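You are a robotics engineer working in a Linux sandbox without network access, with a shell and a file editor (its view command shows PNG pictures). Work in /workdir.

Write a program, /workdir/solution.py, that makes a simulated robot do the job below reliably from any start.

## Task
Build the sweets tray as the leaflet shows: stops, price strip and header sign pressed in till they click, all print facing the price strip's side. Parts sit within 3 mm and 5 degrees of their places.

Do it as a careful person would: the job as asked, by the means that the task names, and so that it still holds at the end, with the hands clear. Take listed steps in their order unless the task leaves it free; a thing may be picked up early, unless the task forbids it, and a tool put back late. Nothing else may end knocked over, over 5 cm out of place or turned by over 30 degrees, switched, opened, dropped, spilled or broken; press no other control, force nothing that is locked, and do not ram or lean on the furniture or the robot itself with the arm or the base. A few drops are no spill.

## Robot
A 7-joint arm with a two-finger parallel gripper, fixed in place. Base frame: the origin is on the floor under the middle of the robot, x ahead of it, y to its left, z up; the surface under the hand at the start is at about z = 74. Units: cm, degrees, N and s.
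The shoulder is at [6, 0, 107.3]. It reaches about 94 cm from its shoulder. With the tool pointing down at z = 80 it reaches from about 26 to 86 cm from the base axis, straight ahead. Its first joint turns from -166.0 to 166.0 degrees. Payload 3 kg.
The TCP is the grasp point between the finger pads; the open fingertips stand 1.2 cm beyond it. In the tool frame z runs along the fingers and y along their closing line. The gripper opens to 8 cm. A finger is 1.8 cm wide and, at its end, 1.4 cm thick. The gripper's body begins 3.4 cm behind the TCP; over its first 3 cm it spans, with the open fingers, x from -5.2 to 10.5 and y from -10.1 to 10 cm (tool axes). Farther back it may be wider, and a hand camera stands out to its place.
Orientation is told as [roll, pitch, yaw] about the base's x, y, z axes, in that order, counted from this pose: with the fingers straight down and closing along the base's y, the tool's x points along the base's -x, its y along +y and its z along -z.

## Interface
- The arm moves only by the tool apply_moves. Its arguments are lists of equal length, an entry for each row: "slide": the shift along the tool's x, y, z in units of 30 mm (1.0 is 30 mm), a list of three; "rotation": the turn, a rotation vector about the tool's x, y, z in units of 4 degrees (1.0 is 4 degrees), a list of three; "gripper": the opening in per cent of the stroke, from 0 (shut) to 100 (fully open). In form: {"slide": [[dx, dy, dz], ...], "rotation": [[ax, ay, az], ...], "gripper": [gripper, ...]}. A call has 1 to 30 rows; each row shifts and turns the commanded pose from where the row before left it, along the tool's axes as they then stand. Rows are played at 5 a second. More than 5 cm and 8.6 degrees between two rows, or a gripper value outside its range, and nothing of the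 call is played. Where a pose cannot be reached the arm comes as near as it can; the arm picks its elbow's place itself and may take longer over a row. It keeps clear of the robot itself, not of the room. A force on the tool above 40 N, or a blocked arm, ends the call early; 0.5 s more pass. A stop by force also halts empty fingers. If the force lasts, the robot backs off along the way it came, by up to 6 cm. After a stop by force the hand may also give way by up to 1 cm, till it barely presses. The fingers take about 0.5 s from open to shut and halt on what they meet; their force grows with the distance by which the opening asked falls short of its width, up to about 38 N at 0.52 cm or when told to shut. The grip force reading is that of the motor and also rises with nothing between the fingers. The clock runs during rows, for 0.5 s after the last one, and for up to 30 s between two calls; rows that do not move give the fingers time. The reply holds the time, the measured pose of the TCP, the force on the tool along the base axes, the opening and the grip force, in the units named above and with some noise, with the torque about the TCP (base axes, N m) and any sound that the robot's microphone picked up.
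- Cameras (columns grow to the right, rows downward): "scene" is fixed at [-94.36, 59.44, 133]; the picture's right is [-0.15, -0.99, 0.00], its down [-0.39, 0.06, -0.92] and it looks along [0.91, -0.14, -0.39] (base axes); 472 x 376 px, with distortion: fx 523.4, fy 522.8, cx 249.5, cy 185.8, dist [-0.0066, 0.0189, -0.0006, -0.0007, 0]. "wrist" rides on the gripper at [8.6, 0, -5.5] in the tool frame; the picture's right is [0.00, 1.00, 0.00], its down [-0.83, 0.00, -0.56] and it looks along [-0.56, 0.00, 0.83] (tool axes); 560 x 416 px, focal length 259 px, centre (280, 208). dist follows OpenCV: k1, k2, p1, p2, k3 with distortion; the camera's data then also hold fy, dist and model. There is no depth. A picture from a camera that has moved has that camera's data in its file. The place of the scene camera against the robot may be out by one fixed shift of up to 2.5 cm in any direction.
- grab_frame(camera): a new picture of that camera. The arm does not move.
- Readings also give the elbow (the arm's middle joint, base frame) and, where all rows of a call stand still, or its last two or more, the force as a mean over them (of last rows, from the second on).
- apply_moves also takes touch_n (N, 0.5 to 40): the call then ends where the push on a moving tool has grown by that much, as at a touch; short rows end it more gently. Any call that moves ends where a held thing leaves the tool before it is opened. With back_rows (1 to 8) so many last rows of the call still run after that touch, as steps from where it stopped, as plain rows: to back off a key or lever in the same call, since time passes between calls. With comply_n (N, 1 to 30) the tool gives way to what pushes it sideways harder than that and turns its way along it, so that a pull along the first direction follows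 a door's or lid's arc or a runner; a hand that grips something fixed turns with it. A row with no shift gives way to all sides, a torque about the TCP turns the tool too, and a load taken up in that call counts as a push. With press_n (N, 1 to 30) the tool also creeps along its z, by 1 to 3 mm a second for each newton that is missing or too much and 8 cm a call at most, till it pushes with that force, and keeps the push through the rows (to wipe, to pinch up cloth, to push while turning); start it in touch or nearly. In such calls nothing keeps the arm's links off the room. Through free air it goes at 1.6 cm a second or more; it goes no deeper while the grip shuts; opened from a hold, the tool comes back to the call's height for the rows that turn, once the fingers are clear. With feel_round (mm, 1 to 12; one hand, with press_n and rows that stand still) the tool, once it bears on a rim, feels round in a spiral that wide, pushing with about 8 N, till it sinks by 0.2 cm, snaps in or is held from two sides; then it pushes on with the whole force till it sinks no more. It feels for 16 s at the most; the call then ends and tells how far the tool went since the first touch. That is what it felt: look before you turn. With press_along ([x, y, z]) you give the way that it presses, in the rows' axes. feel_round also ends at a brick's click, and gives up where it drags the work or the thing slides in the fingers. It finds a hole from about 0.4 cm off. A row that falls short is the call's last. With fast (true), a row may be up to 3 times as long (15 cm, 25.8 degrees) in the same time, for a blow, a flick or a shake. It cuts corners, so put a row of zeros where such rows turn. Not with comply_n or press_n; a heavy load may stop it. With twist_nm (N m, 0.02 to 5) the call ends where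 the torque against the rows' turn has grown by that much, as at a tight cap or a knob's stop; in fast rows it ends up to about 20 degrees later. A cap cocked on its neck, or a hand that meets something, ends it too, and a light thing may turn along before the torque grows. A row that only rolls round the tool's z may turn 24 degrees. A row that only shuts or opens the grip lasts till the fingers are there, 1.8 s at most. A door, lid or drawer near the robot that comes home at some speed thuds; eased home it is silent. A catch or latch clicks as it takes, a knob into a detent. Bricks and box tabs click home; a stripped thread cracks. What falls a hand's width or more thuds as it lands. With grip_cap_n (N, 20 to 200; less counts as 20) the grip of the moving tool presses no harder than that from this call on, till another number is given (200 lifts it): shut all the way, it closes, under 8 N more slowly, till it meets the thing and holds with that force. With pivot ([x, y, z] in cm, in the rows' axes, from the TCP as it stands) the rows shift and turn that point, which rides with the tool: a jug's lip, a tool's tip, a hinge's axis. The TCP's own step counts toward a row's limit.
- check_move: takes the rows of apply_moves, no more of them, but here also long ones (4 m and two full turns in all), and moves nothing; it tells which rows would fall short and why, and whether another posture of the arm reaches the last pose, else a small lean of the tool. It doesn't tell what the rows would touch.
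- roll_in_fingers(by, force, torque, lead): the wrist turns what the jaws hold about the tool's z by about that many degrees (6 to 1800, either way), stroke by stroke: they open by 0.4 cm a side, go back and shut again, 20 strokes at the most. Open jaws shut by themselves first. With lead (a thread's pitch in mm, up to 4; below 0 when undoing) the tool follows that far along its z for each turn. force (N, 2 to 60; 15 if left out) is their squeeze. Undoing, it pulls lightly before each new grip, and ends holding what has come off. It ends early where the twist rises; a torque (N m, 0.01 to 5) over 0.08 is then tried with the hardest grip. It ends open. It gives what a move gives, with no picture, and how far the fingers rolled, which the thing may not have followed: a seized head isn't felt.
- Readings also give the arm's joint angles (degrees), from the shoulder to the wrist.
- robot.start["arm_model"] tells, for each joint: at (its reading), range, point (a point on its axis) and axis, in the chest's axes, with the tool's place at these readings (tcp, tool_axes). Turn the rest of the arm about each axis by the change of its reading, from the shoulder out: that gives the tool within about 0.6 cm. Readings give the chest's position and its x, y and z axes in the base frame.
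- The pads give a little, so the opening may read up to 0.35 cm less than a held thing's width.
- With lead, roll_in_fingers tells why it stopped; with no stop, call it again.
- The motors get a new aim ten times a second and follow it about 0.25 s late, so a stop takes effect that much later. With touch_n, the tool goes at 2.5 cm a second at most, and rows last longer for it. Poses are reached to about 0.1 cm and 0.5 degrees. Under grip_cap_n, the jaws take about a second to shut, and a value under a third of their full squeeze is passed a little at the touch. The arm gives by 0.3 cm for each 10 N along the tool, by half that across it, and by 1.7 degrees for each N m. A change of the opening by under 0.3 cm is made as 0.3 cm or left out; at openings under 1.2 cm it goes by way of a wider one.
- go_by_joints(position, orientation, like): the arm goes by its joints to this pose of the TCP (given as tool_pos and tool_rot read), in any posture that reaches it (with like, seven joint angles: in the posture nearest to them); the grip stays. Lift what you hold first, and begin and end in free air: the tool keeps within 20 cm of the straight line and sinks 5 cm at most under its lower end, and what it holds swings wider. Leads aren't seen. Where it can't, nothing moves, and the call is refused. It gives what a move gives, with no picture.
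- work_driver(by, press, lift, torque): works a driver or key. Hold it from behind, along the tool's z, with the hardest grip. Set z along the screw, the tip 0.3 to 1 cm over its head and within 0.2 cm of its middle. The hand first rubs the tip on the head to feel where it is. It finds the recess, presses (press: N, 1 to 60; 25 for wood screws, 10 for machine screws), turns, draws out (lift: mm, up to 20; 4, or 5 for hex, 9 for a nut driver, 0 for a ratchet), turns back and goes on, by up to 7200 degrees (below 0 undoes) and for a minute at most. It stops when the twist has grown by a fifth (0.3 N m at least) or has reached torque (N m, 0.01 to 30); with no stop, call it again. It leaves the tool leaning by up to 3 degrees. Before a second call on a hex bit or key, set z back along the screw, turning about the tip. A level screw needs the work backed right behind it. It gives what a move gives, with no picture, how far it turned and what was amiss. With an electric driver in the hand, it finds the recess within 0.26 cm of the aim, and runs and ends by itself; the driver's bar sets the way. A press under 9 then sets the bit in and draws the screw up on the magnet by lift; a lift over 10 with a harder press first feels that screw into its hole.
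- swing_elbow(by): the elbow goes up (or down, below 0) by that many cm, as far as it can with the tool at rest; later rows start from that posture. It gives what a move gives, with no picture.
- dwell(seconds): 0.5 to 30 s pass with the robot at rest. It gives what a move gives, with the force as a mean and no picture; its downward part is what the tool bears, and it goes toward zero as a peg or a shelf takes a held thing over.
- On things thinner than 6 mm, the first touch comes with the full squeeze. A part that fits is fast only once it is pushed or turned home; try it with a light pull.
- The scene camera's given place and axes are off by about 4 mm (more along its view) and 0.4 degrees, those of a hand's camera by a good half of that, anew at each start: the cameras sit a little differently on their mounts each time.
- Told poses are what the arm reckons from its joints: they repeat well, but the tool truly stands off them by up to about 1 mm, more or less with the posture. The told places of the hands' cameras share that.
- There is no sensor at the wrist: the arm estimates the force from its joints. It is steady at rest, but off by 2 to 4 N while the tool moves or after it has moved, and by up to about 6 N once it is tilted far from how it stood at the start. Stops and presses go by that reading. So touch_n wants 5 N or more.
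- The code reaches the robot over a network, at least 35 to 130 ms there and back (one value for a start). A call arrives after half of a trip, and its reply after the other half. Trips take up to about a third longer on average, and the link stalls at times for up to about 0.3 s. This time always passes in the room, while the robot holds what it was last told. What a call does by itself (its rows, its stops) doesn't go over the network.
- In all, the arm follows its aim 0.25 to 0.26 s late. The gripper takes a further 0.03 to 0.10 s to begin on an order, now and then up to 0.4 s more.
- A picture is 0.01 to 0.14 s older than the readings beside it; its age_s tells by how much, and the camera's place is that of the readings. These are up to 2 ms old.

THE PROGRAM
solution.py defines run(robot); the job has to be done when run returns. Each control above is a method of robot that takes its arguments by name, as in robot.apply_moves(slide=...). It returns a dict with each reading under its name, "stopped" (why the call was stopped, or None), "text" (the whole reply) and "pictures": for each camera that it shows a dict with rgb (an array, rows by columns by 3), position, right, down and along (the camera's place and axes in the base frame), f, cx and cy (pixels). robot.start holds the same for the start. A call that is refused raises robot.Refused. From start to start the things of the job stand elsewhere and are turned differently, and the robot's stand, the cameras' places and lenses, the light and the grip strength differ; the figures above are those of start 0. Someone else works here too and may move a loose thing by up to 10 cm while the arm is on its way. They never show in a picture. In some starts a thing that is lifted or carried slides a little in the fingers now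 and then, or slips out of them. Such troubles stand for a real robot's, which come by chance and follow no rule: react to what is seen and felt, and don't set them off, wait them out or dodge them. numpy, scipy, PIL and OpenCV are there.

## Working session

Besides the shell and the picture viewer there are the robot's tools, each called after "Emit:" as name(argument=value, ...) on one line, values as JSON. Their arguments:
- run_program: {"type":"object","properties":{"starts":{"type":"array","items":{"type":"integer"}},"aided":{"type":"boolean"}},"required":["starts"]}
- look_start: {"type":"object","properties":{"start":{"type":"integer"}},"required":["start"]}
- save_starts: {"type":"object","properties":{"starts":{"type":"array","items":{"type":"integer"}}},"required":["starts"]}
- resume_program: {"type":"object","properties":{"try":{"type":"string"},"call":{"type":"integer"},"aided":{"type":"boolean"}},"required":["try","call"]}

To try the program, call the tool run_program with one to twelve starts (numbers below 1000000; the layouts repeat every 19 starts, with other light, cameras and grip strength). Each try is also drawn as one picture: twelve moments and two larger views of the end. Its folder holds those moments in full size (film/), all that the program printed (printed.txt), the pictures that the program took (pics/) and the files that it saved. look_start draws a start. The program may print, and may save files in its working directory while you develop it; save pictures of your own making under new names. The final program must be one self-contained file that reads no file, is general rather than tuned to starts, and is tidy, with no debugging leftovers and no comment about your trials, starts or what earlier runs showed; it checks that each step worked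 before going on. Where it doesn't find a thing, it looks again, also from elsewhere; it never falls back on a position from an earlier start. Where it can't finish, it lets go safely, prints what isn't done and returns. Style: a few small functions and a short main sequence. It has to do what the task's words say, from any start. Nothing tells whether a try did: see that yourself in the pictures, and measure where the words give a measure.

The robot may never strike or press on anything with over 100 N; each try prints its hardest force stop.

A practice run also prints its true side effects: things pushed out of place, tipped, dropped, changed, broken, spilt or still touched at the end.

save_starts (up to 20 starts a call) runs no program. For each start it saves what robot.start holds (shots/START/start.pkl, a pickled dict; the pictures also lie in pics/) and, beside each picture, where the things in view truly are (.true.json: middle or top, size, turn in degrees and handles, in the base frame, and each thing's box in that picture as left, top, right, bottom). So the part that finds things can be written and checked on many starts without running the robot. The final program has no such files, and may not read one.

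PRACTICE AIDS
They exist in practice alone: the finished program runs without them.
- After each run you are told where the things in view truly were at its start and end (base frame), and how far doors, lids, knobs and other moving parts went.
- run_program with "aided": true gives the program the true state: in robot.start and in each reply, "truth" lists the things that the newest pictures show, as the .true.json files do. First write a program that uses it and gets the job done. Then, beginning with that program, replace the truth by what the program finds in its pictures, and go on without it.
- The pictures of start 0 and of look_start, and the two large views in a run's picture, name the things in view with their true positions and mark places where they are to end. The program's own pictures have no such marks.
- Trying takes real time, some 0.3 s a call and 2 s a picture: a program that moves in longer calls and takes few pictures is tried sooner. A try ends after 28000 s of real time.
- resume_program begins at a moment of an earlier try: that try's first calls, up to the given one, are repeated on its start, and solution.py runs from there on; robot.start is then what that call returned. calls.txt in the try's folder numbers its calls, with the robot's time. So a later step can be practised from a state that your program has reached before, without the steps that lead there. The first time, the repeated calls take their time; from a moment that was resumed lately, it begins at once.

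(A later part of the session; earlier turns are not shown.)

Emit:
run_program(starts=[6,7,14,13], aided=true)

```text
start 6: the program ran to its end; ended at 191 s after 98 calls; force stops 0; side effects: none; picture: runs/013_start6/film.png
truly, at the start (base frame, cm): display tray base middle [50.8, 43.7, 75.5], turned -45.0 degrees; narrow notched rail middle [40.1, 33.0, 74.8], turned -48.0 degrees; wide notched rail middle [35.0, 29.8, 74.8], turned -42.0 degrees; lane divider middle [39.5, 62.7, 77.1], turned -74.0 degrees; lane divider middle [20.1, 57.2, 77.1], turned 40.0 degrees; lane divider middle [33.0, 75.8, 77.1], turned -54.0 degrees; spring pusher middle [78.9, 13.9, 76.9], turned -60.0 degrees; price tag middle [62.1, 28.1, 75.8], turned -94.0 degrees; spring pusher middle [66.9, 16.2, 76.9], turned -69.0 degrees; price tag middle [75.3, -3.0, 75.8], turned -107.0 degrees; spring pusher middle [51.3, 12.1, 76.9], turned -156.0 degrees; price tag middle [68.3, 33.6, 75.8], turned -146.0 degrees; front stop middle [33.7, 52.5, 74.5], turned -39.0 degrees; front stop middle [13.7, 67.5, 74.5], turned -72.0 degrees; front stop middle [27.9, 58.6, 74.5], turned 152.0 degrees; price strip middle [16.2, 50.1, 74.9], turned -54.0 degrees
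truly, at the end (base frame, cm): display tray base middle [50.8, 43.7, 75.5], turned -45.0 degrees; narrow notched rail middle [40.1, 33.0, 74.8], turned -48.0 degrees; wide notched rail middle [35.0, 29.8, 74.8], turned -42.0 degrees; lane divider middle [39.5, 62.7, 77.1], turned -74.0 degrees; lane divider middle [20.1, 57.2, 77.1], turned 40.0 degrees; lane divider middle [33.0, 75.8, 77.1], turned -54.0 degrees; spring pusher middle [76.5, 9.7, 76.9], turned -60.0 degrees; price tag middle [62.1, 28.1, 75.8], turned -94.0 degrees; spring pusher middle [66.9, 16.2, 76.9], turned -69.0 degrees; price tag middle [75.3, -3.0, 75.8], turned -107.0 degrees; spring pusher middle [51.3, 12.1, 76.9], turned -156.0 degrees; price tag middle [68.3, 33.6, 75.8], turned -146.0 degrees; front stop middle [33.7, 52.5, 74.5], turned -39.0 degrees; front stop middle [10.2, 68.0, 74.5], turned -74.0 degrees; front stop middle [27.9, 58.6, 74.5], turned 152.0 degrees; price strip middle [16.2, 50.1, 74.9], turned -54.0 degrees

start 7: the program ran to its end; ended at 185 s after 97 calls; force stops 2, the hardest at 40 N; side effects: none; picture: runs/013_start7/film.png
truly, at the start (base frame, cm): display tray base middle [54.3, 47.3, 75.5], turned -45.0 degrees; narrow notched rail middle [43.4, 37.1, 74.8], turned -41.0 degrees; wide notched rail middle [51.7, 20.0, 74.8], turned -48.0 degrees; lane divider middle [38.8, 58.7, 77.1], turned -28.0 degrees; lane divider middle [25.6, 57.5, 77.1], turned -131.0 degrees; lane divider middle [32.7, 76.8, 77.1], turned -49.0 degrees; lane divider middle [26.4, 85.3, 77.1], turned 131.0 degrees; spring pusher middle [62.5, 24.6, 76.9], turned -44.0 degrees; price tag middle [75.1, 3.2, 75.8], turned 89.0 degrees;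 spring pusher middle [68.1, 20.9, 76.9], turned -47.0 degrees; price tag middle [84.3, 8.7, 75.8], turned 87.0 degrees; spring pusher middle [70.9, 14.0, 76.9], turned -50.0 degrees; price tag middle [81.6, 18.6, 75.8], turned 150.0 degrees; front stop middle [27.3, 40.6, 74.5], turned 110.0 degrees; front stop middle [21.7, 50.8, 76.3], turned 137.0 degrees; front stop middle [45.8, 77.1, 74.5], turned 176.0 degrees
truly, at the end (base frame, cm): display tray base middle [54.3, 47.3, 75.5], turned -45.0 degrees; narrow notched rail middle [43.4, 37.1, 74.8], turned -41.0 degrees; wide notched rail middle [51.7, 20.0, 74.8], turned -48.0 degrees; lane divider middle [25.6, 57.5, 77.1], turned -131.0 degrees; spring pusher middle [62.5, 24.6, 76.9], turned -44.0 degrees; price tag middle [75.1, 3.2, 75.8], turned 89.0 degrees; spring pusher middle [68.1, 20.9, 76.9], turned -47.0 degrees; price tag middle [84.3, 8.7, 75.8], turned 87.0 degrees; spring pusher middle [68.4, 9.7, 76.9], turned -50.0 degrees; price tag middle [81.6, 18.6, 75.8], turned 150.0 degrees; front stop middle [28.1, 39.8, 74.5], turned 110.0 degrees; front stop middle [21.7, 50.8, 76.3], turned 137.0 degrees; price strip middle [10.5, 71.2, 74.9], turned 105.0 degrees; header sign middle [83.3, 34.1, 79.2], turned -59.0 degrees

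start 14: the program ran to its end; ended at 224 s after 110 calls; force stops 0; side effects: none; picture: runs/013_start14/film.png
truly, at the start (base frame, cm): display tray base middle [47.2, 40.2, 75.5], turned -45.0 degrees; narrow notched rail middle [36.8, 29.5, 74.8], turned -44.0 degrees; wide notched rail middle [32.7, 24.5, 74.8], turned -41.0 degrees; lane divider middle [30.9, 52.7, 77.1], turned 129.0 degrees; lane divider middle [38.1, 63.1, 77.1], turned 42.0 degrees; lane divider middle [26.6, 60.2, 77.1], turned 122.0 degrees; lane divider middle [9.3, 71.9, 77.1], turned -10.0 degrees; spring pusher middle [49.1, 13.6, 76.9], turned -28.0 degrees; price tag middle [62.5, 28.5, 75.8], turned 18.0 degrees; spring pusher middle [62.6, 14.5, 76.9], turned 139.0 degrees; price tag middle [59.9, 2.1, 75.8], turned -17.0 degrees; spring pusher middle [75.5, 5.1, 76.9], turned 27.0 degrees; price tag middle [62.3, -4.8, 75.8], turned -149.0 degrees; front stop middle [28.1, 83.0, 74.5], turned 69.0 degrees; front stop middle [21.8, 68.0, 74.5], turned -10.0 degrees; front stop middle [19.0, 47.0, 74.5], turned 154.0 degrees
truly, at the end (base frame, cm): display tray base middle [47.2, 40.2, 75.5], turned -45.0 degrees; narrow notched rail middle [36.8, 29.5, 74.8], turned -44.0 degrees; wide notched rail middle [32.7, 24.5, 74.8], turned -41.0 degrees; lane divider middle [30.9, 52.7, 77.1], turned 129.0 degrees; lane divider middle [38.1, 63.1, 77.1], turned 42.0 degrees; lane divider middle [26.6, 60.2, 77.1], turned 122.0 degrees; lane divider middle [9.3, 71.9, 77.1], turned -10.0 degrees; spring pusher middle [49.1, 13.6, 76.9], turned -28.0 degrees; price tag middle [62.5, 28.5, 75.8], turned 18.0 degrees; spring pusher middle [62.6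, 14.5, 76.9], turned 139.0 degrees; price tag middle [59.9, 2.1, 75.8], turned -17.0 degrees; spring pusher middle [71.2, 2.7, 76.9], turned 27.0 degrees; price tag middle [62.3, -4.8, 75.8], turned -149.0 degrees; front stop middle [28.5, 78.3, 74.5], turned 69.0 degrees; front stop middle [21.8, 68.0, 74.5], turned -10.0 degrees; front stop middle [16.7, 43.2, 74.5], turned 161.0 degrees

start 13: the program ran to its end; ended at 192 s after 95 calls; force stops 0; side effects: none; picture: runs/013_start13/film.png
truly, at the start (base frame, cm): display tray base middle [54.3, 40.2, 75.5], turned -45.0 degrees; narrow notched rail middle [40.4, 54.6, 74.8], turned -142.0 degrees; wide notched rail middle [45.7, 22.8, 74.8], turned -31.0 degrees; lane divider middle [24.9, 48.6, 77.1], turned 128.0 degrees; lane divider middle [35.3, 58.9, 77.1], turned -50.0 degrees; lane divider middle [30.3, 65.7, 77.1], turned -11.0 degrees; lane divider middle [25.5, 77.0, 77.1], turned 145.0 degrees; spring pusher middle [88.6, 30.6, 76.9], turned 124.0 degrees; price tag middle [57.1, 7.1, 75.8], turned -67.0 degrees; spring pusher middle [74.7, 6.3, 76.9], turned 155.0 degrees; price tag middle [83.4, 13.3, 75.8], turned -178.0 degrees; spring pusher middle [66.9, 19.9, 76.9], turned -130.0 degrees; price tag middle [65.4, 10.4, 75.8], turned 168.0 degrees; front stop middle [12.9, 68.3, 74.5], turned 171.0 degrees; front stop middle [43.2, 68.2, 74.5], turned -90.0 degrees; price strip middle [15.8, 43.9, 74.9], turned -46.0 degrees
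truly, at the end (base frame, cm): display tray base middle [54.3, 40.2, 75.5], turned -45.0 degrees; narrow notched rail middle [40.4, 54.6, 74.8], turned -142.0 degrees; wide notched rail middle [45.7, 22.8, 74.8], turned -31.0 degrees; lane divider middle [24.9, 48.6, 77.1], turned 128.0 degrees; lane divider middle [35.3, 58.9, 77.1], turned -50.0 degrees; lane divider middle [30.3, 65.7, 77.1], turned -11.0 degrees; lane divider middle [25.5, 77.0, 77.1], turned 145.0 degrees; spring pusher middle [88.6, 30.6, 76.9], turned 124.0 degrees; price tag middle [57.1, 7.1, 75.8], turned -67.0 degrees; spring pusher middle [74.7, 6.3, 76.9], turned 155.0 degrees; price tag middle [83.4, 13.3, 75.8], turned -178.0 degrees; spring pusher middle [66.9, 19.9, 76.9], turned -130.0 degrees; price tag middle [65.4, 10.4, 75.8], turned 168.0 degrees; front stop middle [9.7, 68.3, 74.5], turned 169.0 degrees; front stop middle [13.3, 58.4, 74.5], turned 64.0 degrees; front stop middle [43.2, 68.2, 74.5], turned -90.0 degrees
```

```bash
cd /workdir && wc -l src/*.py && cat build.py x_drag.py && for s in 6 7 14 13; do echo == $s; grep -hE "DRAG|on it|dragged|RESULT|TROUBLE|Stopped" runs/013_start$s/printed.txt | cut -c1-220; done
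```

```text
  245 src/a_geom.py
  172 src/b_view.py
  282 src/b_wfind.py
  178 src/c_arm.py
  219 src/d_plan.py
  236 src/e_bench.py
  341 src/f_skills.py
 1673 total
import os,sys,re
src=''.join(open(f'/workdir/src/{n}').read() for n in sorted(os.listdir('/workdir/src')) if n.endswith('.py'))
if 'final' in sys.argv:
    src=''.join(l for l in src.splitlines(True) if not l.rstrip().endswith('#dev'))
else:
    src+=open('/workdir/hooks.py').read()
    for extra in sys.argv[1:]: src+=open(extra).read()
open('/workdir/solution.py','w').write(src)
compile(src,'solution.py','exec')
print(len(src.splitlines()),'lines')

def _run(robot):
    bench = Bench(robot)
    bench.survey()
    stops = sorted((t for t in bench.loose if t.kind == 'stop' and t.pose[2, 2] < .5), key=lambda t: (-bench.planner.grip_costs(t, t.pose, bench.things(t)).min(), -np.hypot(t.middle[0] - 6, t.middle[1])))
    pushers = sorted((t for t in bench.loose if t.kind == 'pusher'), key=lambda t: -np.hypot(t.middle[0] - 6, t.middle[1]))
    for t in stops[:1] + stops[:2] + pushers[:1]:
        try:
            log('RESULT', drag(bench, t), told(t), bench.planner.grip_costs(t, t.pose, bench.things(t)).min())
        except Trouble as e:
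            log('TROUBLE', e)
== 6
[   75 p16] DRAG stop [ 13.6  67.5  74.5 -72.3   0.    1.   -0.1] [84.17 67.44 75.75 -0.    0.   89.44] [-5.  0.  0.]
[   89 p17]   on it [-0.06 -0.01  0.17] [-1.1, 1.4, 3.4] ["stopped in row 21: the force on the tool changed by as much as was asked; the commanded pose now lies on the row's line, as far along as the tool got"]
[   93 p17]   dragged [-4.96  0.07 -0.42] [1.2, -0.8, 0.6] []
[  113 p21] RESULT True [ 12.1  67.8  74.5 107.6  -0.   -1.   -0.1] 2.2596157463035293
[  113 p21] DRAG stop [ 12.1  67.8  74.5 107.6  -0.   -1.   -0.1] [ 85.54  67.96  75.75  -0.     0.   -90.69] [-5.  0.  0.]
[  126 p22]   on it [-0.03 -0.03  0.18] [-0.6, 0.3, 1.8] ["stopped in row 21: the force on the tool changed by as much as was asked; the commanded pose now lies on the row's line, as far along as the tool got"]
[  130 p22]   dragged [-4.99 -0.04 -0.28] [1.8, -0.4, 0.8] []
[  148 p26] RESULT True [ 10.1  67.9  74.5 106.4  -0.   -1.   -0.1] 1.1536119043462059
[  148 p26] RESULT False [ 27.9  58.5  74.5 151.9  -0.    1.   -0.1] 1.85629650344539
[  148 p26] DRAG pusher [ 78.8  13.9  76.9 -60.2   0.   -0.    1. ] [10.31 73.34 76.92 -0.    0.   90.48] [-2.5  -4.33  0.  ]
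[  166 p27]   on it [ 0.02 -0.01 -0.02] [-0.4, 1.7, 5.5] []
[  171 p27]   dragged [-2.38 -4.19 -0.02] [2.0, 3.9, 5.2] []
[  191 p31] RESULT True [ 76.4   9.7  76.9 -60.4   0.   -0.    1. ] 0.30008308944776935
== 7
[   75 p16] DRAG stop [ 45.8  77.3  74.5 175.8   0.    1.   -0.1] [62.4  87.99 76.38 32.    0.2  90.36] [-4.33 -2.5   0.  ]
[   88 p17]   on it [-0.03 -0.04 -0.11] [0.4, -3.3, -0.9] []
[   89 p17]   dragged [ 0.02 -0.03 -0.37] [1.4, -3.1, -2.7] ['stops so far: 1, the hardest at 40 N', 'stopped in row 3: the force on the tool passed its limit at 40 N (the readings are from after the stop); the commanded
[  108 p21] RESULT True [51.1 81.5 74.5  3.   0.  -1.  -0.1] 1000.3
[  108 p21] RESULT False [51.1 81.5 74.5  3.   0.  -1.  -0.1] 1000.3
[  108 p21] DRAG stop [ 27.3  40.7  74.5 109.8  -0.    1.   -0.1] [61.96 47.19 75.7  -0.    0.   90.45] [ 2.5  -4.33  0.  ]
[  124 p22]   on it [ 0.06 -0.05  0.26] [-0.2, -1.3, 2.2] ['stops so far: 1, the hardest at 40 N', "stopped in row 20: the force on the tool changed by as much as was asked; the commanded pose now lies on the row's line,
[  127 p22]   dragged [ 1.37 -2.49  0.28] [0.2, -1.7, -0.5] ['stops so far: 2, the hardest at 40 N', 'stopped in row 14: the force on the tool passed its limit at 40 N (the readings are from after the stop); the commande
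[  148 p26] RESULT True [ 28.1  39.9  74.5 109.9  -0.    1.   -0.1] 1.56625308901497
[  148 p26] DRAG pusher [ 70.8  14.1  76.9 -49.6   0.   -0.    1. ] [12.8  66.4  76.93 -0.    0.   -0.55] [-2.5  -4.33  0.  ]
[  161 p27]   on it [ 0.03 -0.01  0.  ] [1.0, -1.7, 1.5] ['stops so far: 2, the hardest at 40 N']
[  166 p27]   dragged [-2.39 -4.31 -0.01] [0.1, -1.1, 5.6] ['stops so far: 2, the hardest at 40 N']
[  185 p31] RESULT True [ 68.4   9.8  76.9 -49.7   0.    0.    1. ] 0.30013091254957325
== 14
[   74 p16] DRAG stop [28.1 83.2 74.5 69.1 -0.   1.  -0.1] [74.68 86.93 76.33 32.    0.25 90.44] [ 2.5  -4.33  0.  ]
[   86 p17]   on it [ 0.01 -0.02  0.17] [-0.6, -1.1, 3.8] []
[   91 p17]   dragged [ 2.46 -4.26  0.01] [-2.9, 3.0, 5.2] []
[  111 p21] RESULT True [  29.8   80.5   74.5 -110.1    0.    -1.    -0.1] 1000.3
[  111 p21] DRAG stop [  29.8   80.5   74.5 -110.1    0.    -1.    -0.1] [ 73.1   83.98  76.11  16.     0.13 -89.54] [-2.5  -4.33  0.  ]
[  122 p22]   on it [-0.02 -0.    0.19] [0.2, -0.5, 0.8] ["stopped in row 21: the force on the tool changed by as much as was asked; the commanded pose now lies on the row's line, as far along as the tool got"]
[  127 p22]   dragged [-2.33 -4.17  0.06] [1.7, 0.9, 4.1] []
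[  144 p26] RESULT True [28.5 78.3 74.5 69.3 -0.   1.  -0.1] 1000.3
[  144 p26] DRAG stop [ 19.   47.1  74.5 153.6   0.    1.   -0.1] [74.6  49.5  75.78 -0.    0.   -0.07] [-2.5  -4.33  0.  ]
[  160 p27]   on it [-0.01 -0.03  0.22] [-1.2, 0.0, 3.2] ["stopped in row 21: the force on the tool changed by as much as was asked; the commanded pose now lies on the row's line, as far along as the tool got"]
[  164 p27]   dragged [-2.4  -4.24  0.28] [0.2, 1.8, 5.7] []
[  182 p31] RESULT True [ 16.7  43.3  74.5 161.    0.    1.   -0.1] 1.3834966114801865
[  182 p31] DRAG pusher [75.6  5.2 76.9 27.2  0.  -0.   1. ] [ 4.35 69.56 76.93 -0.    0.   89.91] [-4.33 -2.5   0.  ]
[  200 p32]   on it [0.05 0.05 0.03] [-1.2, 0.4, 4.3] []
[  204 p32]   dragged [-4.21 -2.4   0.04] [0.0, 0.8, 7.8] []
[  224 p36] RESULT True [71.3  2.7 76.9 26.9  0.  -0.   1. ] 0.30028770995540643
== 13
[   72 p16] DRAG stop [19.6 60.9 74.5 60.6 -0.   1.  -0.1] [ 76.74  61.95  75.75  -0.     0.   -89.29] [-2.5  -4.33  0.  ]
[   88 p17]   on it [ 0.02 -0.04  0.21] [0.2, -0.9, 0.6] ["stopped in row 21: the force on the tool changed by as much as was asked; the commanded pose now lies on the row's line, as far along as the tool got"]
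[   93 p17]   dragged [-2.4  -4.18  0.17] [4.1, 4.6, 7.9] []
[  111 p21] RESULT True [  17.8   58.4   74.5 -117.5    0.    -1.    -0.1] 0.706525577385678
[  111 p21] DRAG stop [  17.8   58.4   74.5 -117.5    0.    -1.    -0.1] [ 77.7   59.77  75.75  -0.     0.   -89.1 ] [-5.  0.  0.]
[  130 p22]   on it [-0.04  0.    0.22] [0.3, 0.3, 1.6] ["stopped in row 21: the force on the tool changed by as much as was asked; the commanded pose now lies on the row's line, as far along as the tool got"]
[  135 p22]   dragged [-4.99  0.01  0.27] [3.6, -0.1, 5.7] []
[  151 p26] RESULT True [  13.3   58.5   74.5 -115.7    0.    -1.    -0.1] 0.7063049882804623
[  151 p26] DRAG stop [ 12.9  68.4  74.5 171.    0.    1.   -0.1] [84.52 69.38 75.77 -0.    0.   -0.31] [-5.  0.  0.]
[  168 p27]   on it [0.04 0.02 0.17] [-1.1, -3.4, 6.7] []
[  172 p27]   dragged [-4.87  0.09  0.22] [6.3, 0.5, 7.5] []
[  192 p31] RESULT True [  9.7  68.4  74.5 168.5  -0.    1.   -0.1] 0.7065183742521236
[  192 p31] RESULT False [ 88.7  30.6  76.9 123.3  -0.   -0.    1. ] 4.115655721045366
```

```bash
cd /workdir && cat src/a_geom.py src/b_view.py
```

```text
"""Builds the sweets tray: finds each part with the hand camera, plans a grip and sets it in.

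Lengths are in cm and angles in degrees. A pose is a 4 x 4 matrix. A part's own frame has its
origin under its middle, z up and, once it is on the tray, -y towards the price strip.
"""
import collections
import functools
import itertools

import cv2
import numpy as np
from scipy.spatial import ConvexHull
from scipy.spatial.transform import Rotation

TABLE = 74.0
X, Y, Z = np.eye(3)


class Trouble(Exception):
    """A step did not work."""


# ---------------------------------------------------------------- poses and convex solids

def shift(*offset):
    pose = np.eye(4)
    pose[:3, 3] = np.hstack(offset)
    return pose


def turn(axis, degrees=1.0):
    pose = np.eye(4)
    pose[:3, :3] = Rotation.from_rotvec(np.multiply(axis, degrees), degrees=True).as_matrix()
    return pose


def inv(pose):
    return np.linalg.inv(pose)


def apply(pose, points):
    return points @ pose[:3, :3].T + pose[:3, 3]


def unit(vectors):
    return vectors / (np.linalg.norm(vectors, axis=-1, keepdims=True) + 1e-12)


def rotvec(poses):
    return Rotation.from_matrix(poses[..., :3, :3]).as_rotvec(degrees=True)


def about(point, motion):
    """The motion with its origin moved to a point."""
    return shift(point) @ motion @ shift(-point)


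def apart(a, b):
    """Distance and angle between two poses."""
    return np.linalg.norm(a[:3, 3] - b[:3, 3]), np.linalg.norm(rotvec(inv(a) @ b))


def box(xs, ys, zs):
    return np.array(list(itertools.product(xs, ys, zs)), float)


def block(width, depth, z0, z1, x=0.0, y=0.0):
    return box((x - width / 2, x + width / 2), (y - depth / 2, y + depth / 2), (z0, z1))


def foot(width, depth, z0, z1, chamfer=0.22):
    """A block whose lower edges are chamfered."""
    return np.r_[block(width, depth, z0 + chamfer, z1),
                 block(width - 2 * chamfer, depth - 2 * chamfer, z0, z0)[::2]]


def panel(width, thickness, z0, z1, radius):
    """An upright plate with rounded top corners."""
    arc = [(width / 2 - radius * (1 - np.cos(a)), z1 - radius * (1 - np.sin(a)))
           for a in np.radians([0, 30, 60, 90])]
    return np.array([[side * x, face * thickness / 2, z] for x, z in arc + [(width / 2, z0)]
                     for side in (-1, 1) for face in (-1, 1)])


def disc(radius, x, y, z, corners=10):
    angle = np.arange(corners) * 2 * np.pi / corners
    return np.c_[x + radius * np.cos(angle), y + radius * np.sin(angle), np.full(corners, z)]


def planes_of(corners):
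    planes = ConvexHull(corners).equations
    return planes[np.unique(planes.round(4) + 0.0, axis=0, return_index=True)[1]]


def outside(planes, points):
    """How far each point lies outside a convex solid (below zero: inside)."""
    return (points @ planes[:, :3].T + planes[:, 3]).max(-1)


def edges_of(corners, planes):
    """The edges of a convex solid, each with its ends and the normals of its two faces."""
    on = np.abs(corners @ planes[:, :3].T + planes[:, 3]) < 1e-5
    for i, j in itertools.combinations(range(len(planes)), 2):
        shared = corners[on[:, i] & on[:, j]]
        if len(shared) > 1:
            along = shared @ np.cross(planes[i, :3], planes[j, :3])
            yield shared[along.argmin()], shared[along.argmax()], planes[i, :3], planes[j, :3]


def spread(a, b, step):
    count = max(1, round(np.linalg.norm(b - a) / step))
    return a + (b - a) * ((np.arange(count) + 0.5) / count)[:, None]


def skin_of(corners, step):
    """Points all over a convex solid's faces, and their normals."""
    hull, random = ConvexHull(corners), np.random.default_rng(0)
    triangles = corners[hull.simplices]
    areas = np.linalg.norm(np.cross(*(triangles[:, 1:] - triangles[:, :1]).swapaxes(0, 1)), axis=1) / 2
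    count = int(areas.sum() / step ** 2) + 1
    which = np.searchsorted(areas.cumsum(), (np.arange(count) + 0.5) / count * areas.sum())
    weights = random.dirichlet([1, 1, 1], count)
    return np.einsum("nk,nkd->nd", weights, triangles[which]), hull.equations[which, :3]


class Shape:
    """A union of convex solids, with outlines (corners, normal) of holes and prints on its faces."""

    def __init__(self, solids, outlines=(), step=0.35):
        self.solids, self.corners = solids, np.concatenate(solids)
        self.planes = [planes_of(solid) for solid in solids]
        self.low, self.high = self.corners.min(0), self.corners.max(0)
        self.middle, self.radius = (self.low + self.high) / 2, np.linalg.norm(self.high - self.low) / 2
        lines = [edge for solid, planes in zip(solids, self.planes) for edge in edges_of(solid, planes)]
        lines += [(a, b, normal, normal) for corners, normal in outlines
                  for a, b in zip(corners, np.roll(corners, 1, 0))]
        self.edges = self.bare_edges(np.array([(point, unit(b - a), m, n) for a, b, m, n in lines
                                               for point in spread(a, b, step)]))
        skin, normals = map(np.concatenate, zip(*[skin_of(solid, step * 1.3) for solid in solids]))
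        bare = self.distance(skin + 0.02 * normals) > 0
        self.skin, self.normals = skin[bare], normals[bare]
        self.cloud = np.r_[self.corners, self.edges[:, 0], self.skin[::3]]
        self.printed = np.zeros(len(self.skin), bool)
        for corners, _ in outlines:
            self.printed |= ((self.skin > corners.min(0) - 0.01) & (self.skin < corners.max(0) + 0.01)).all(1)

    def bare_edges(self, edges):
        """Leaves out the edge samples along which two solids join flush."""
        point, _, m, n = edges.swapaxes(0, 1)
        cosine = (m * n).sum(1, keepdims=True)
        probes = (0.02 * m - 0.03 * (n - cosine * m), 0.02 * n - 0.03 * (m - cosine * n), 0.02 * (m + n))
        return edges[np.all([self.distance(point + probe) > 1e-6 for probe in probes], 0)]

    def distance(self, points):
        return np.min([outside(planes, points) for planes in self.planes], 0)

    def rests(self):
        """The poses in which it can stand or lie on z = 0, upright first."""
        hulls = [ConvexHull(solid) for solid in self.solids]
        centre = np.average([hull.points.mean(0) for hull in hulls], 0, [hull.volume for hull in hulls])
        planes, poses = planes_of(self.corners), []
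        for plane in planes[np.argsort(planes[:, 2])]:
            pose = np.eye(4)
            pose[:3, :3] = Rotation.align_vectors([-Z], [plane[:3]])[0].as_matrix()
            pose = shift(0, 0, -plane[3]) @ pose
            corners, above = apply(pose, self.corners), apply(pose, centre)
            stand = ConvexHull(corners[corners[:, 2] < 1e-3, :2]).equations
            if -(stand @ np.r_[above[:2], 1]).max() > 0.035 * above[2]:
                poses.append(shift(-apply(pose, self.middle)[:2], 0) @ pose)
        return poses

    def entry(self, eye, rays, limit=np.inf):
        """After how many lengths of each ray from the eye it meets this shape, all in the shape's frame."""
        reach = np.clip(rays @ (self.middle - eye) / (rays * rays).sum(1), 0, limit)
        near = np.linalg.norm(eye + rays * reach[:, None] - self.middle, axis=1) < self.radius
        entry = np.full(len(rays), np.inf)
        for planes in self.planes if near.any() else ():
            slope = planes[:, :3] @ rays[near].T + 1e-12
            cut = -(planes[:, :3] @ eye + planes[:, 3])[:, None] / slope
            first, last = np.where(slope < 0, cut, 0).max(0), np.where(slope > 0, cut, np.inf).min(0)
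            entry[near] = np.minimum(entry[near], np.where(first < last, first, np.inf))
        return entry


# ---------------------------------------------------------------- the parts

LANES, WALLS, DECK = (-7.0, 0.0, 7.0), (-10.5, -3.5, 3.5, 10.5), 1.78
PIN_X, STRIP_Y, WIDE_Y, NARROW_Y, LANE_Y, STOP_Y, HEADER_Y = 11.9, -9.6, -6.15, 5.9, 0.4, -7.15, 9.1


def toothed(ys, floor, top, gaps):
    """A length of rail with gaps (middle, width) cut across it."""
    xs = sorted([-12.8, 12.8] + [x + side * width / 2 for x, width in gaps for side in (-1, 1)])
    return [box((-12.8, 12.8), ys, (0, floor))] + [box(xs[i:i + 2], ys, (floor, top))
                                                   for i in range(0, len(xs), 2)]


def notched(y0, y1):
    return toothed((y0, y1), 0.72, 1.58, [(x, 2.5) for x in LANES] + [(x, 0.7) for x in WALLS])


def slotted(y0, y1, y, width, floor, top):
    walls = [box((-12.8, 12.8), ys, (0, top)) for ys in ((y0, y - 0.65), (y + 0.65, y1))]
    return walls + toothed((y - 0.65, y + 0.65), floor, top, [(x, width) for x in LANES])


def holes(y, top):
    return [(disc(0.35, x, y, z), normal) for x in (-PIN_X, PIN_X) for z, normal in ((top, Z), (0, -Z))]


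def label(width, y, z0, z1):
    return [(box((-width / 2, width / 2), [y], (z0, z1))[[0, 1, 3, 2]], -Y)]


def base_shape():
    socket = [block(13.0, 0.45, DECK, DECK + 1.2, 0, HEADER_Y + y) for y in (-1.475, 1.475)]
    socket += [block(0.45, 2.5, DECK, DECK + 1.2, x, HEADER_Y) for x in (-6.275, 6.275)]
    pins = [np.concatenate([disc(r, x, y, DECK + z, 8) for r, z in ((0.3, 0), (0.3, 1.0), (0.13, 1.3))])
            for x in (-PIN_X, PIN_X) for y in (STRIP_Y, WIDE_Y + 1.05, NARROW_Y)]
    return Shape([block(26.94, 21.94, 0.33, DECK - 0.02)] + socket + pins, step=0.5)


def pusher_shape():
    coil = np.concatenate([disc(0.9, 4.36, 2.7, x, 12)[:, [2, 0, 1]] for x in (-0.8, 0.8)])
    band = box((-0.62, 0.62), (-5.82, 2.7), [1.7])[[0, 1, 3, 2]]
    return Shape([foot(2.2, 8.9, 0, 0.87, 0.11), foot(2.4, 12.8, 0.87, 1.7, 0.15),
                  block(3.94, 0.52, 1.7, 5.76, 0, 3.0), coil], [(band, Z)])


SHAPES = {
    "base": base_shape(),
    "wide rail": Shape(notched(0.05, 2.05) + slotted(-2.05, 0.05, -1.0, 5.1, 0.5, 1.58), holes(1.05, 1.58)),
    "narrow rail": Shape(notched(-1.0, 1.0), holes(0, 1.58)),
    "pusher": pusher_shape(),
    "divider": Shape([foot(2.0, 8.9, 0, 0.8), foot(0.6, 12.8, 0.8, 1.8, 0.2),
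                      panel(12.8, 0.3, 1.8, 6.18, 1.1)[:, [1, 0, 2]]]),
    "stop": Shape([foot(5.0, 1.2, 0, 1.4), panel(5.0, 0.33, 1.4, 4.6, 0.76)], step=0.25),
    "strip": Shape(slotted(-1.1, 1.1, 0, 4.7, 0.8, 1.78), holes(0, 1.78)),
    "tag": Shape([foot(4.6, 1.2, 0, 3.6)], label(4.14, -0.6, 0.95, 3.46), step=0.25),
    "header": Shape([foot(12, 2.4, 0, 1.4), block(11.95, 0.42, 1.4, 10.47)], label(11.25, -0.21, 5.85, 10.12)),
    "leaflet": Shape([apply(turn(X, -29), block(42.4, 0.3, 0.2, 32.4))], step=1.0),
    "carton": Shape([block(20, 14, 0, 9.7, 0, 7)], label(19.6, 0, 7.0, 9.5), step=0.8),
}


# ---------------------------------------------------------------- pictures

FINGER = Shape([np.r_[box((-1.0, 1.0), (0.0, 1.5), (-0.6, 1.3)), box((-1.2, 1.2), (0.0, 2.8), (-2.0, -3.6))]])


class Thing:
    """A part on the table, in the hand or on the tray. The base carries riders, each in its seat."""

    def __init__(self, name, pose=None):
        self.name, self.kind, self.pose = name, "tag" if name.endswith("tag") else name, pose
        self.shape, self.riders, self.seated, self.clicked = SHAPES[self.kind], {}, None, False
        self.drags = 0

    @property
    def group(self):
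        return [self, *self.riders]

    def put(self, pose):
        self.pose = pose
        for rider, seat in self.riders.items():
            rider.pose = pose @ seat

    @property
    def middle(self):
        return apply(self.pose, self.shape.middle)


class View:
    """A picture of the hand camera. mount corrects the camera's told place; wood is the tint of the table."""

    mount, wood = np.eye(4), None

    def __init__(self, picture, tool, opening):
        self.image = cv2.GaussianBlur(picture["rgb"].astype(np.float32), (0, 0), 0.6)
        self.focal, self.centre = picture["f"], np.array([picture["cx"], picture["cy"]]) - 0.5
        self.told = shift(picture["position"])
        self.told[:3, :3] = Rotation.from_matrix(np.c_[picture["right"], picture["down"], picture["along"]]).as_matrix()
        self.hand = [(FINGER, tool @ turn(Z, angle) @ shift(0, opening / 2, 0)) for angle in (0, 180)]

    @property
    def pose(self):
        return self.told @ self.mount

    def paints(self):
        return sort_paints(self.image, self.wood)

    def project(self, points):
        local = apply(inv(self.pose), points)
        return local[..., :2] / np.maximum(local[..., 2:], 1e-3) * self.focal + self.centre

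    def frames(self, pixels, border=4):
        return ((pixels > border) & (pixels < np.array(self.image.shape[1::-1]) - 1 - border)).all(-1)

    def cast(self, rays, things, limit=np.inf):
        """After how many lengths of each ray from the lens it meets a finger or one of the things."""
        return np.min([shape.entry((self.pose[:3, 3] - pose[:3, 3]) @ pose[:3, :3], rays @ pose[:3, :3], limit)
                       for shape, pose in self.hand + [(t.shape, t.pose) for t in things]], 0)

    def sees(self, points, things):
        """Which points lie in the picture and are not hidden."""
        seen = self.frames(self.project(points))
        if seen.any():
            seen[seen] = self.cast(points[seen] - self.pose[:3, 3], things, 1) > 1
        return seen

    def depth(self, things):
        """The depth of the things and the fingers at every other pixel."""
        pixels = np.dstack(np.indices(self.image.shape[:2])[::-1, ::2, ::2])
        rays = np.dstack([(pixels - self.centre) / self.focal, np.ones(pixels.shape[:2])]) @ self.pose[:3, :3].T
        return self.cast(rays.reshape(-1, 3), things).reshape(rays.shape[:2])

    def covered(self, things, hand=False):
        """A mask of what these things, and perhaps the hand, cover in the picture."""
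        mask = np.zeros(self.image.shape[:2], np.uint8)
        for shape, pose in [(t.shape, t.pose) for t in things] + self.hand * hand:
            for solid in shape.solids:
                points = apply(pose, solid)
                depth = apply(inv(self.pose), points)[:, 2:] - 1
                front = depth[:, 0] > 0
                if front.any():
                    a, b, da, db = points[front, None], points[~front], depth[front, None], depth[~front]
                    points = np.r_[points[front], (a + (b - a) * da / (da - db)).reshape(-1, 3)]
                    cv2.fillConvexPoly(mask, cv2.convexHull(self.project(points).round().astype(np.int32)), 1)
        return cv2.dilate(mask, np.ones((3, 3))) > 0

    def edges(self, thing, scene):
        """Indices of the thing's edge samples that show as lines."""
        point, _, m, n = thing.shape.edges.swapaxes(0, 1)
        ray = apply(inv(thing.pose), self.pose[:3, 3]) - point
        front = np.array([(ray * m).sum(1), (ray * n).sum(1)]) > 0
        cosine = (m * n).sum(1)
        index = np.flatnonzero((front[0] != front[1]) | (front[0] & ((cosine < 0.3) | (cosine > 0.999))))
        return index[self.sees(apply(thing.pose, (point + 0.02 * (m + n))[index]), {thing, *scene})]

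    def faces(self, thing, scene):
        """The points of the thing's skin that show, and their indices."""
        skin, normals = thing.shape.skin, thing.shape.normals
        facing = (unit(apply(inv(thing.pose), self.pose[:3, 3]) - skin) * normals).sum(1) > 0.2
        points = apply(thing.pose, (skin + 0.02 * normals)[facing])
        seen = self.sees(points, {thing, *scene})
        return points[seen], np.flatnonzero(facing)[seen]

    def measure(self, thing, index, reach):
        """Looks across edge samples for the nearest line, within reach cm.

        Gives the points, how each moves across its edge in the picture, how far off the line is, and its contrast.
        """
        points, along = apply(thing.pose, thing.shape.edges[index, 0]), thing.shape.edges[index, 1] @ thing.pose[:3, :3].T
        pixels = self.project(points)
        tangent = unit(self.project(points + 0.01 * along) - pixels)
        across = tangent[:, ::-1] * [-1, 1]
        slope = np.stack([((self.project(points + 0.01 * axis) - pixels) * across).sum(1) for axis in (X, Y, Z)], 1) * 100
        window = np.clip(reach * np.linalg.norm(slope, axis=1, keepdims=True), 1.5, 14)
        steps = np.arange(-np.ceil(window.max()) - 1, np.ceil(window.max()) + 1.1, 0.5)
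        profile = sum(sample(self.image, (pixels + k * tangent)[:, None] + steps[:, None] * across[:, None],
                             cv2.INTER_CUBIC) for k in (-1, 0, 1)) / 3
        contrast = np.linalg.norm(profile[:, 2:] - profile[:, :-2], axis=2) / np.sqrt(profile[:, 1:-1].mean(2).clip(0) / 100 + 0.2)
        before, here, after, steps = contrast[:, :-2], contrast[:, 1:-1], contrast[:, 2:], steps[2:-2]
        peaks = here * (here >= after) * (here > before) * (np.abs(steps) <= window)
        best = np.arange(len(points)), (peaks.clip(None, 30) * np.exp(-1.4 * (steps / window) ** 2)).argmax(1)
        fine = (before - after)[best] / np.minimum((before - 2 * here + after)[best], -1e-6) / 4
        return points, slope, steps[best[1]] + fine.clip(-0.5, 0.5), peaks[best]


def sample(image, pixels, mode=cv2.INTER_LINEAR):
    return cv2.remap(image, pixels.astype(np.float32), None, mode, borderMode=cv2.BORDER_REPLICATE)


# How far a thing may give in a fit: along x, y, z (cm) and about them (degrees).
ON_TABLE = (1, 1, 0.01, 0.05, 0.05, 30)
NUDGED = (0.25, 0.25, 0.05, 0.1, 0.1, 3)
UNTURNED = (0.1, 0.1, 0.05, 0.05, 0.05, 0.01)
IN_HAND = (0.06, 0.04, 0.06, 0.3, 0.7, 0.3)
SLIPPED = (0.3, 0.04, 0.3, 0.3, 2.5, 0.3)
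FREE = (0.5, 0.5, 0.5, 10, 10, 10)
ON_MOUNT = (0.5, 0.5, 0.5, 1, 1, 1)
# How far from an edge its line is looked for, round by round (cm).
REACHES = np.array([0.7, 0.5, 0.35, 0.25, 0.2, 0.15])


def align(things, views, scene, give, reaches=REACHES, frame=None, calibrate=False):
    """Moves the things (and, to calibrate, the camera on its mount) till their edges lie on the pictures' lines.

    They give along and about the axes of the frame, or else about their middles.
    """
    frames = [shift(thing.middle) if frame is None else frame for thing in things]
    gives = np.array([give] * len(things) + [ON_MOUNT if calibrate else [1e-6] * 6])
    prior = np.diag(np.c_[gives[:, :3], np.radians(gives[:, 3:])].ravel() ** -2)
    moved = np.zeros(gives.size)
    for count, reach in enumerate(reaches):
        if count % 3 == 0:
            shown = [(k, part, view, view.edges(part, scene + thing.group))
                     for k, thing in enumerate(things) for part in thing.group for view in views]
        normal, pull = prior.copy(), -prior @ moved
        for k, part, view, index in shown:
            if len(index) > 3:
                points, slope, offset, contrast = view.measure(part, index, reach)
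                rows = np.hstack([sign * motion @ axes[:3, :3] for sign, axes in ((1, frames[k]), (-1, view.pose))
                                  for motion in (slope, np.cross(points - axes[:3, 3], slope))])
                scale = np.maximum(0.6, 0.5 * reach * np.linalg.norm(slope, axis=1))
                weights = (contrast / 15).clip(0, 1) ** 2 / (1 + (offset / scale) ** 2) / 4
                columns = np.r_[6 * k:6 * k + 6, -6:0]
                normal[np.ix_(columns, columns)] += (rows.T * weights) @ rows
                pull[columns] += (rows.T * weights) @ offset
        step = np.linalg.solve(normal, pull)
        moved += step
        changes = [shift(change[:3]) @ turn(np.degrees(change[3:])) for change in step.reshape(-1, 6)]
        for thing, axes, change in zip(things, frames, changes):
            thing.put(axes @ change @ inv(axes) @ thing.pose)
        View.mount = View.mount @ changes[-1]
```

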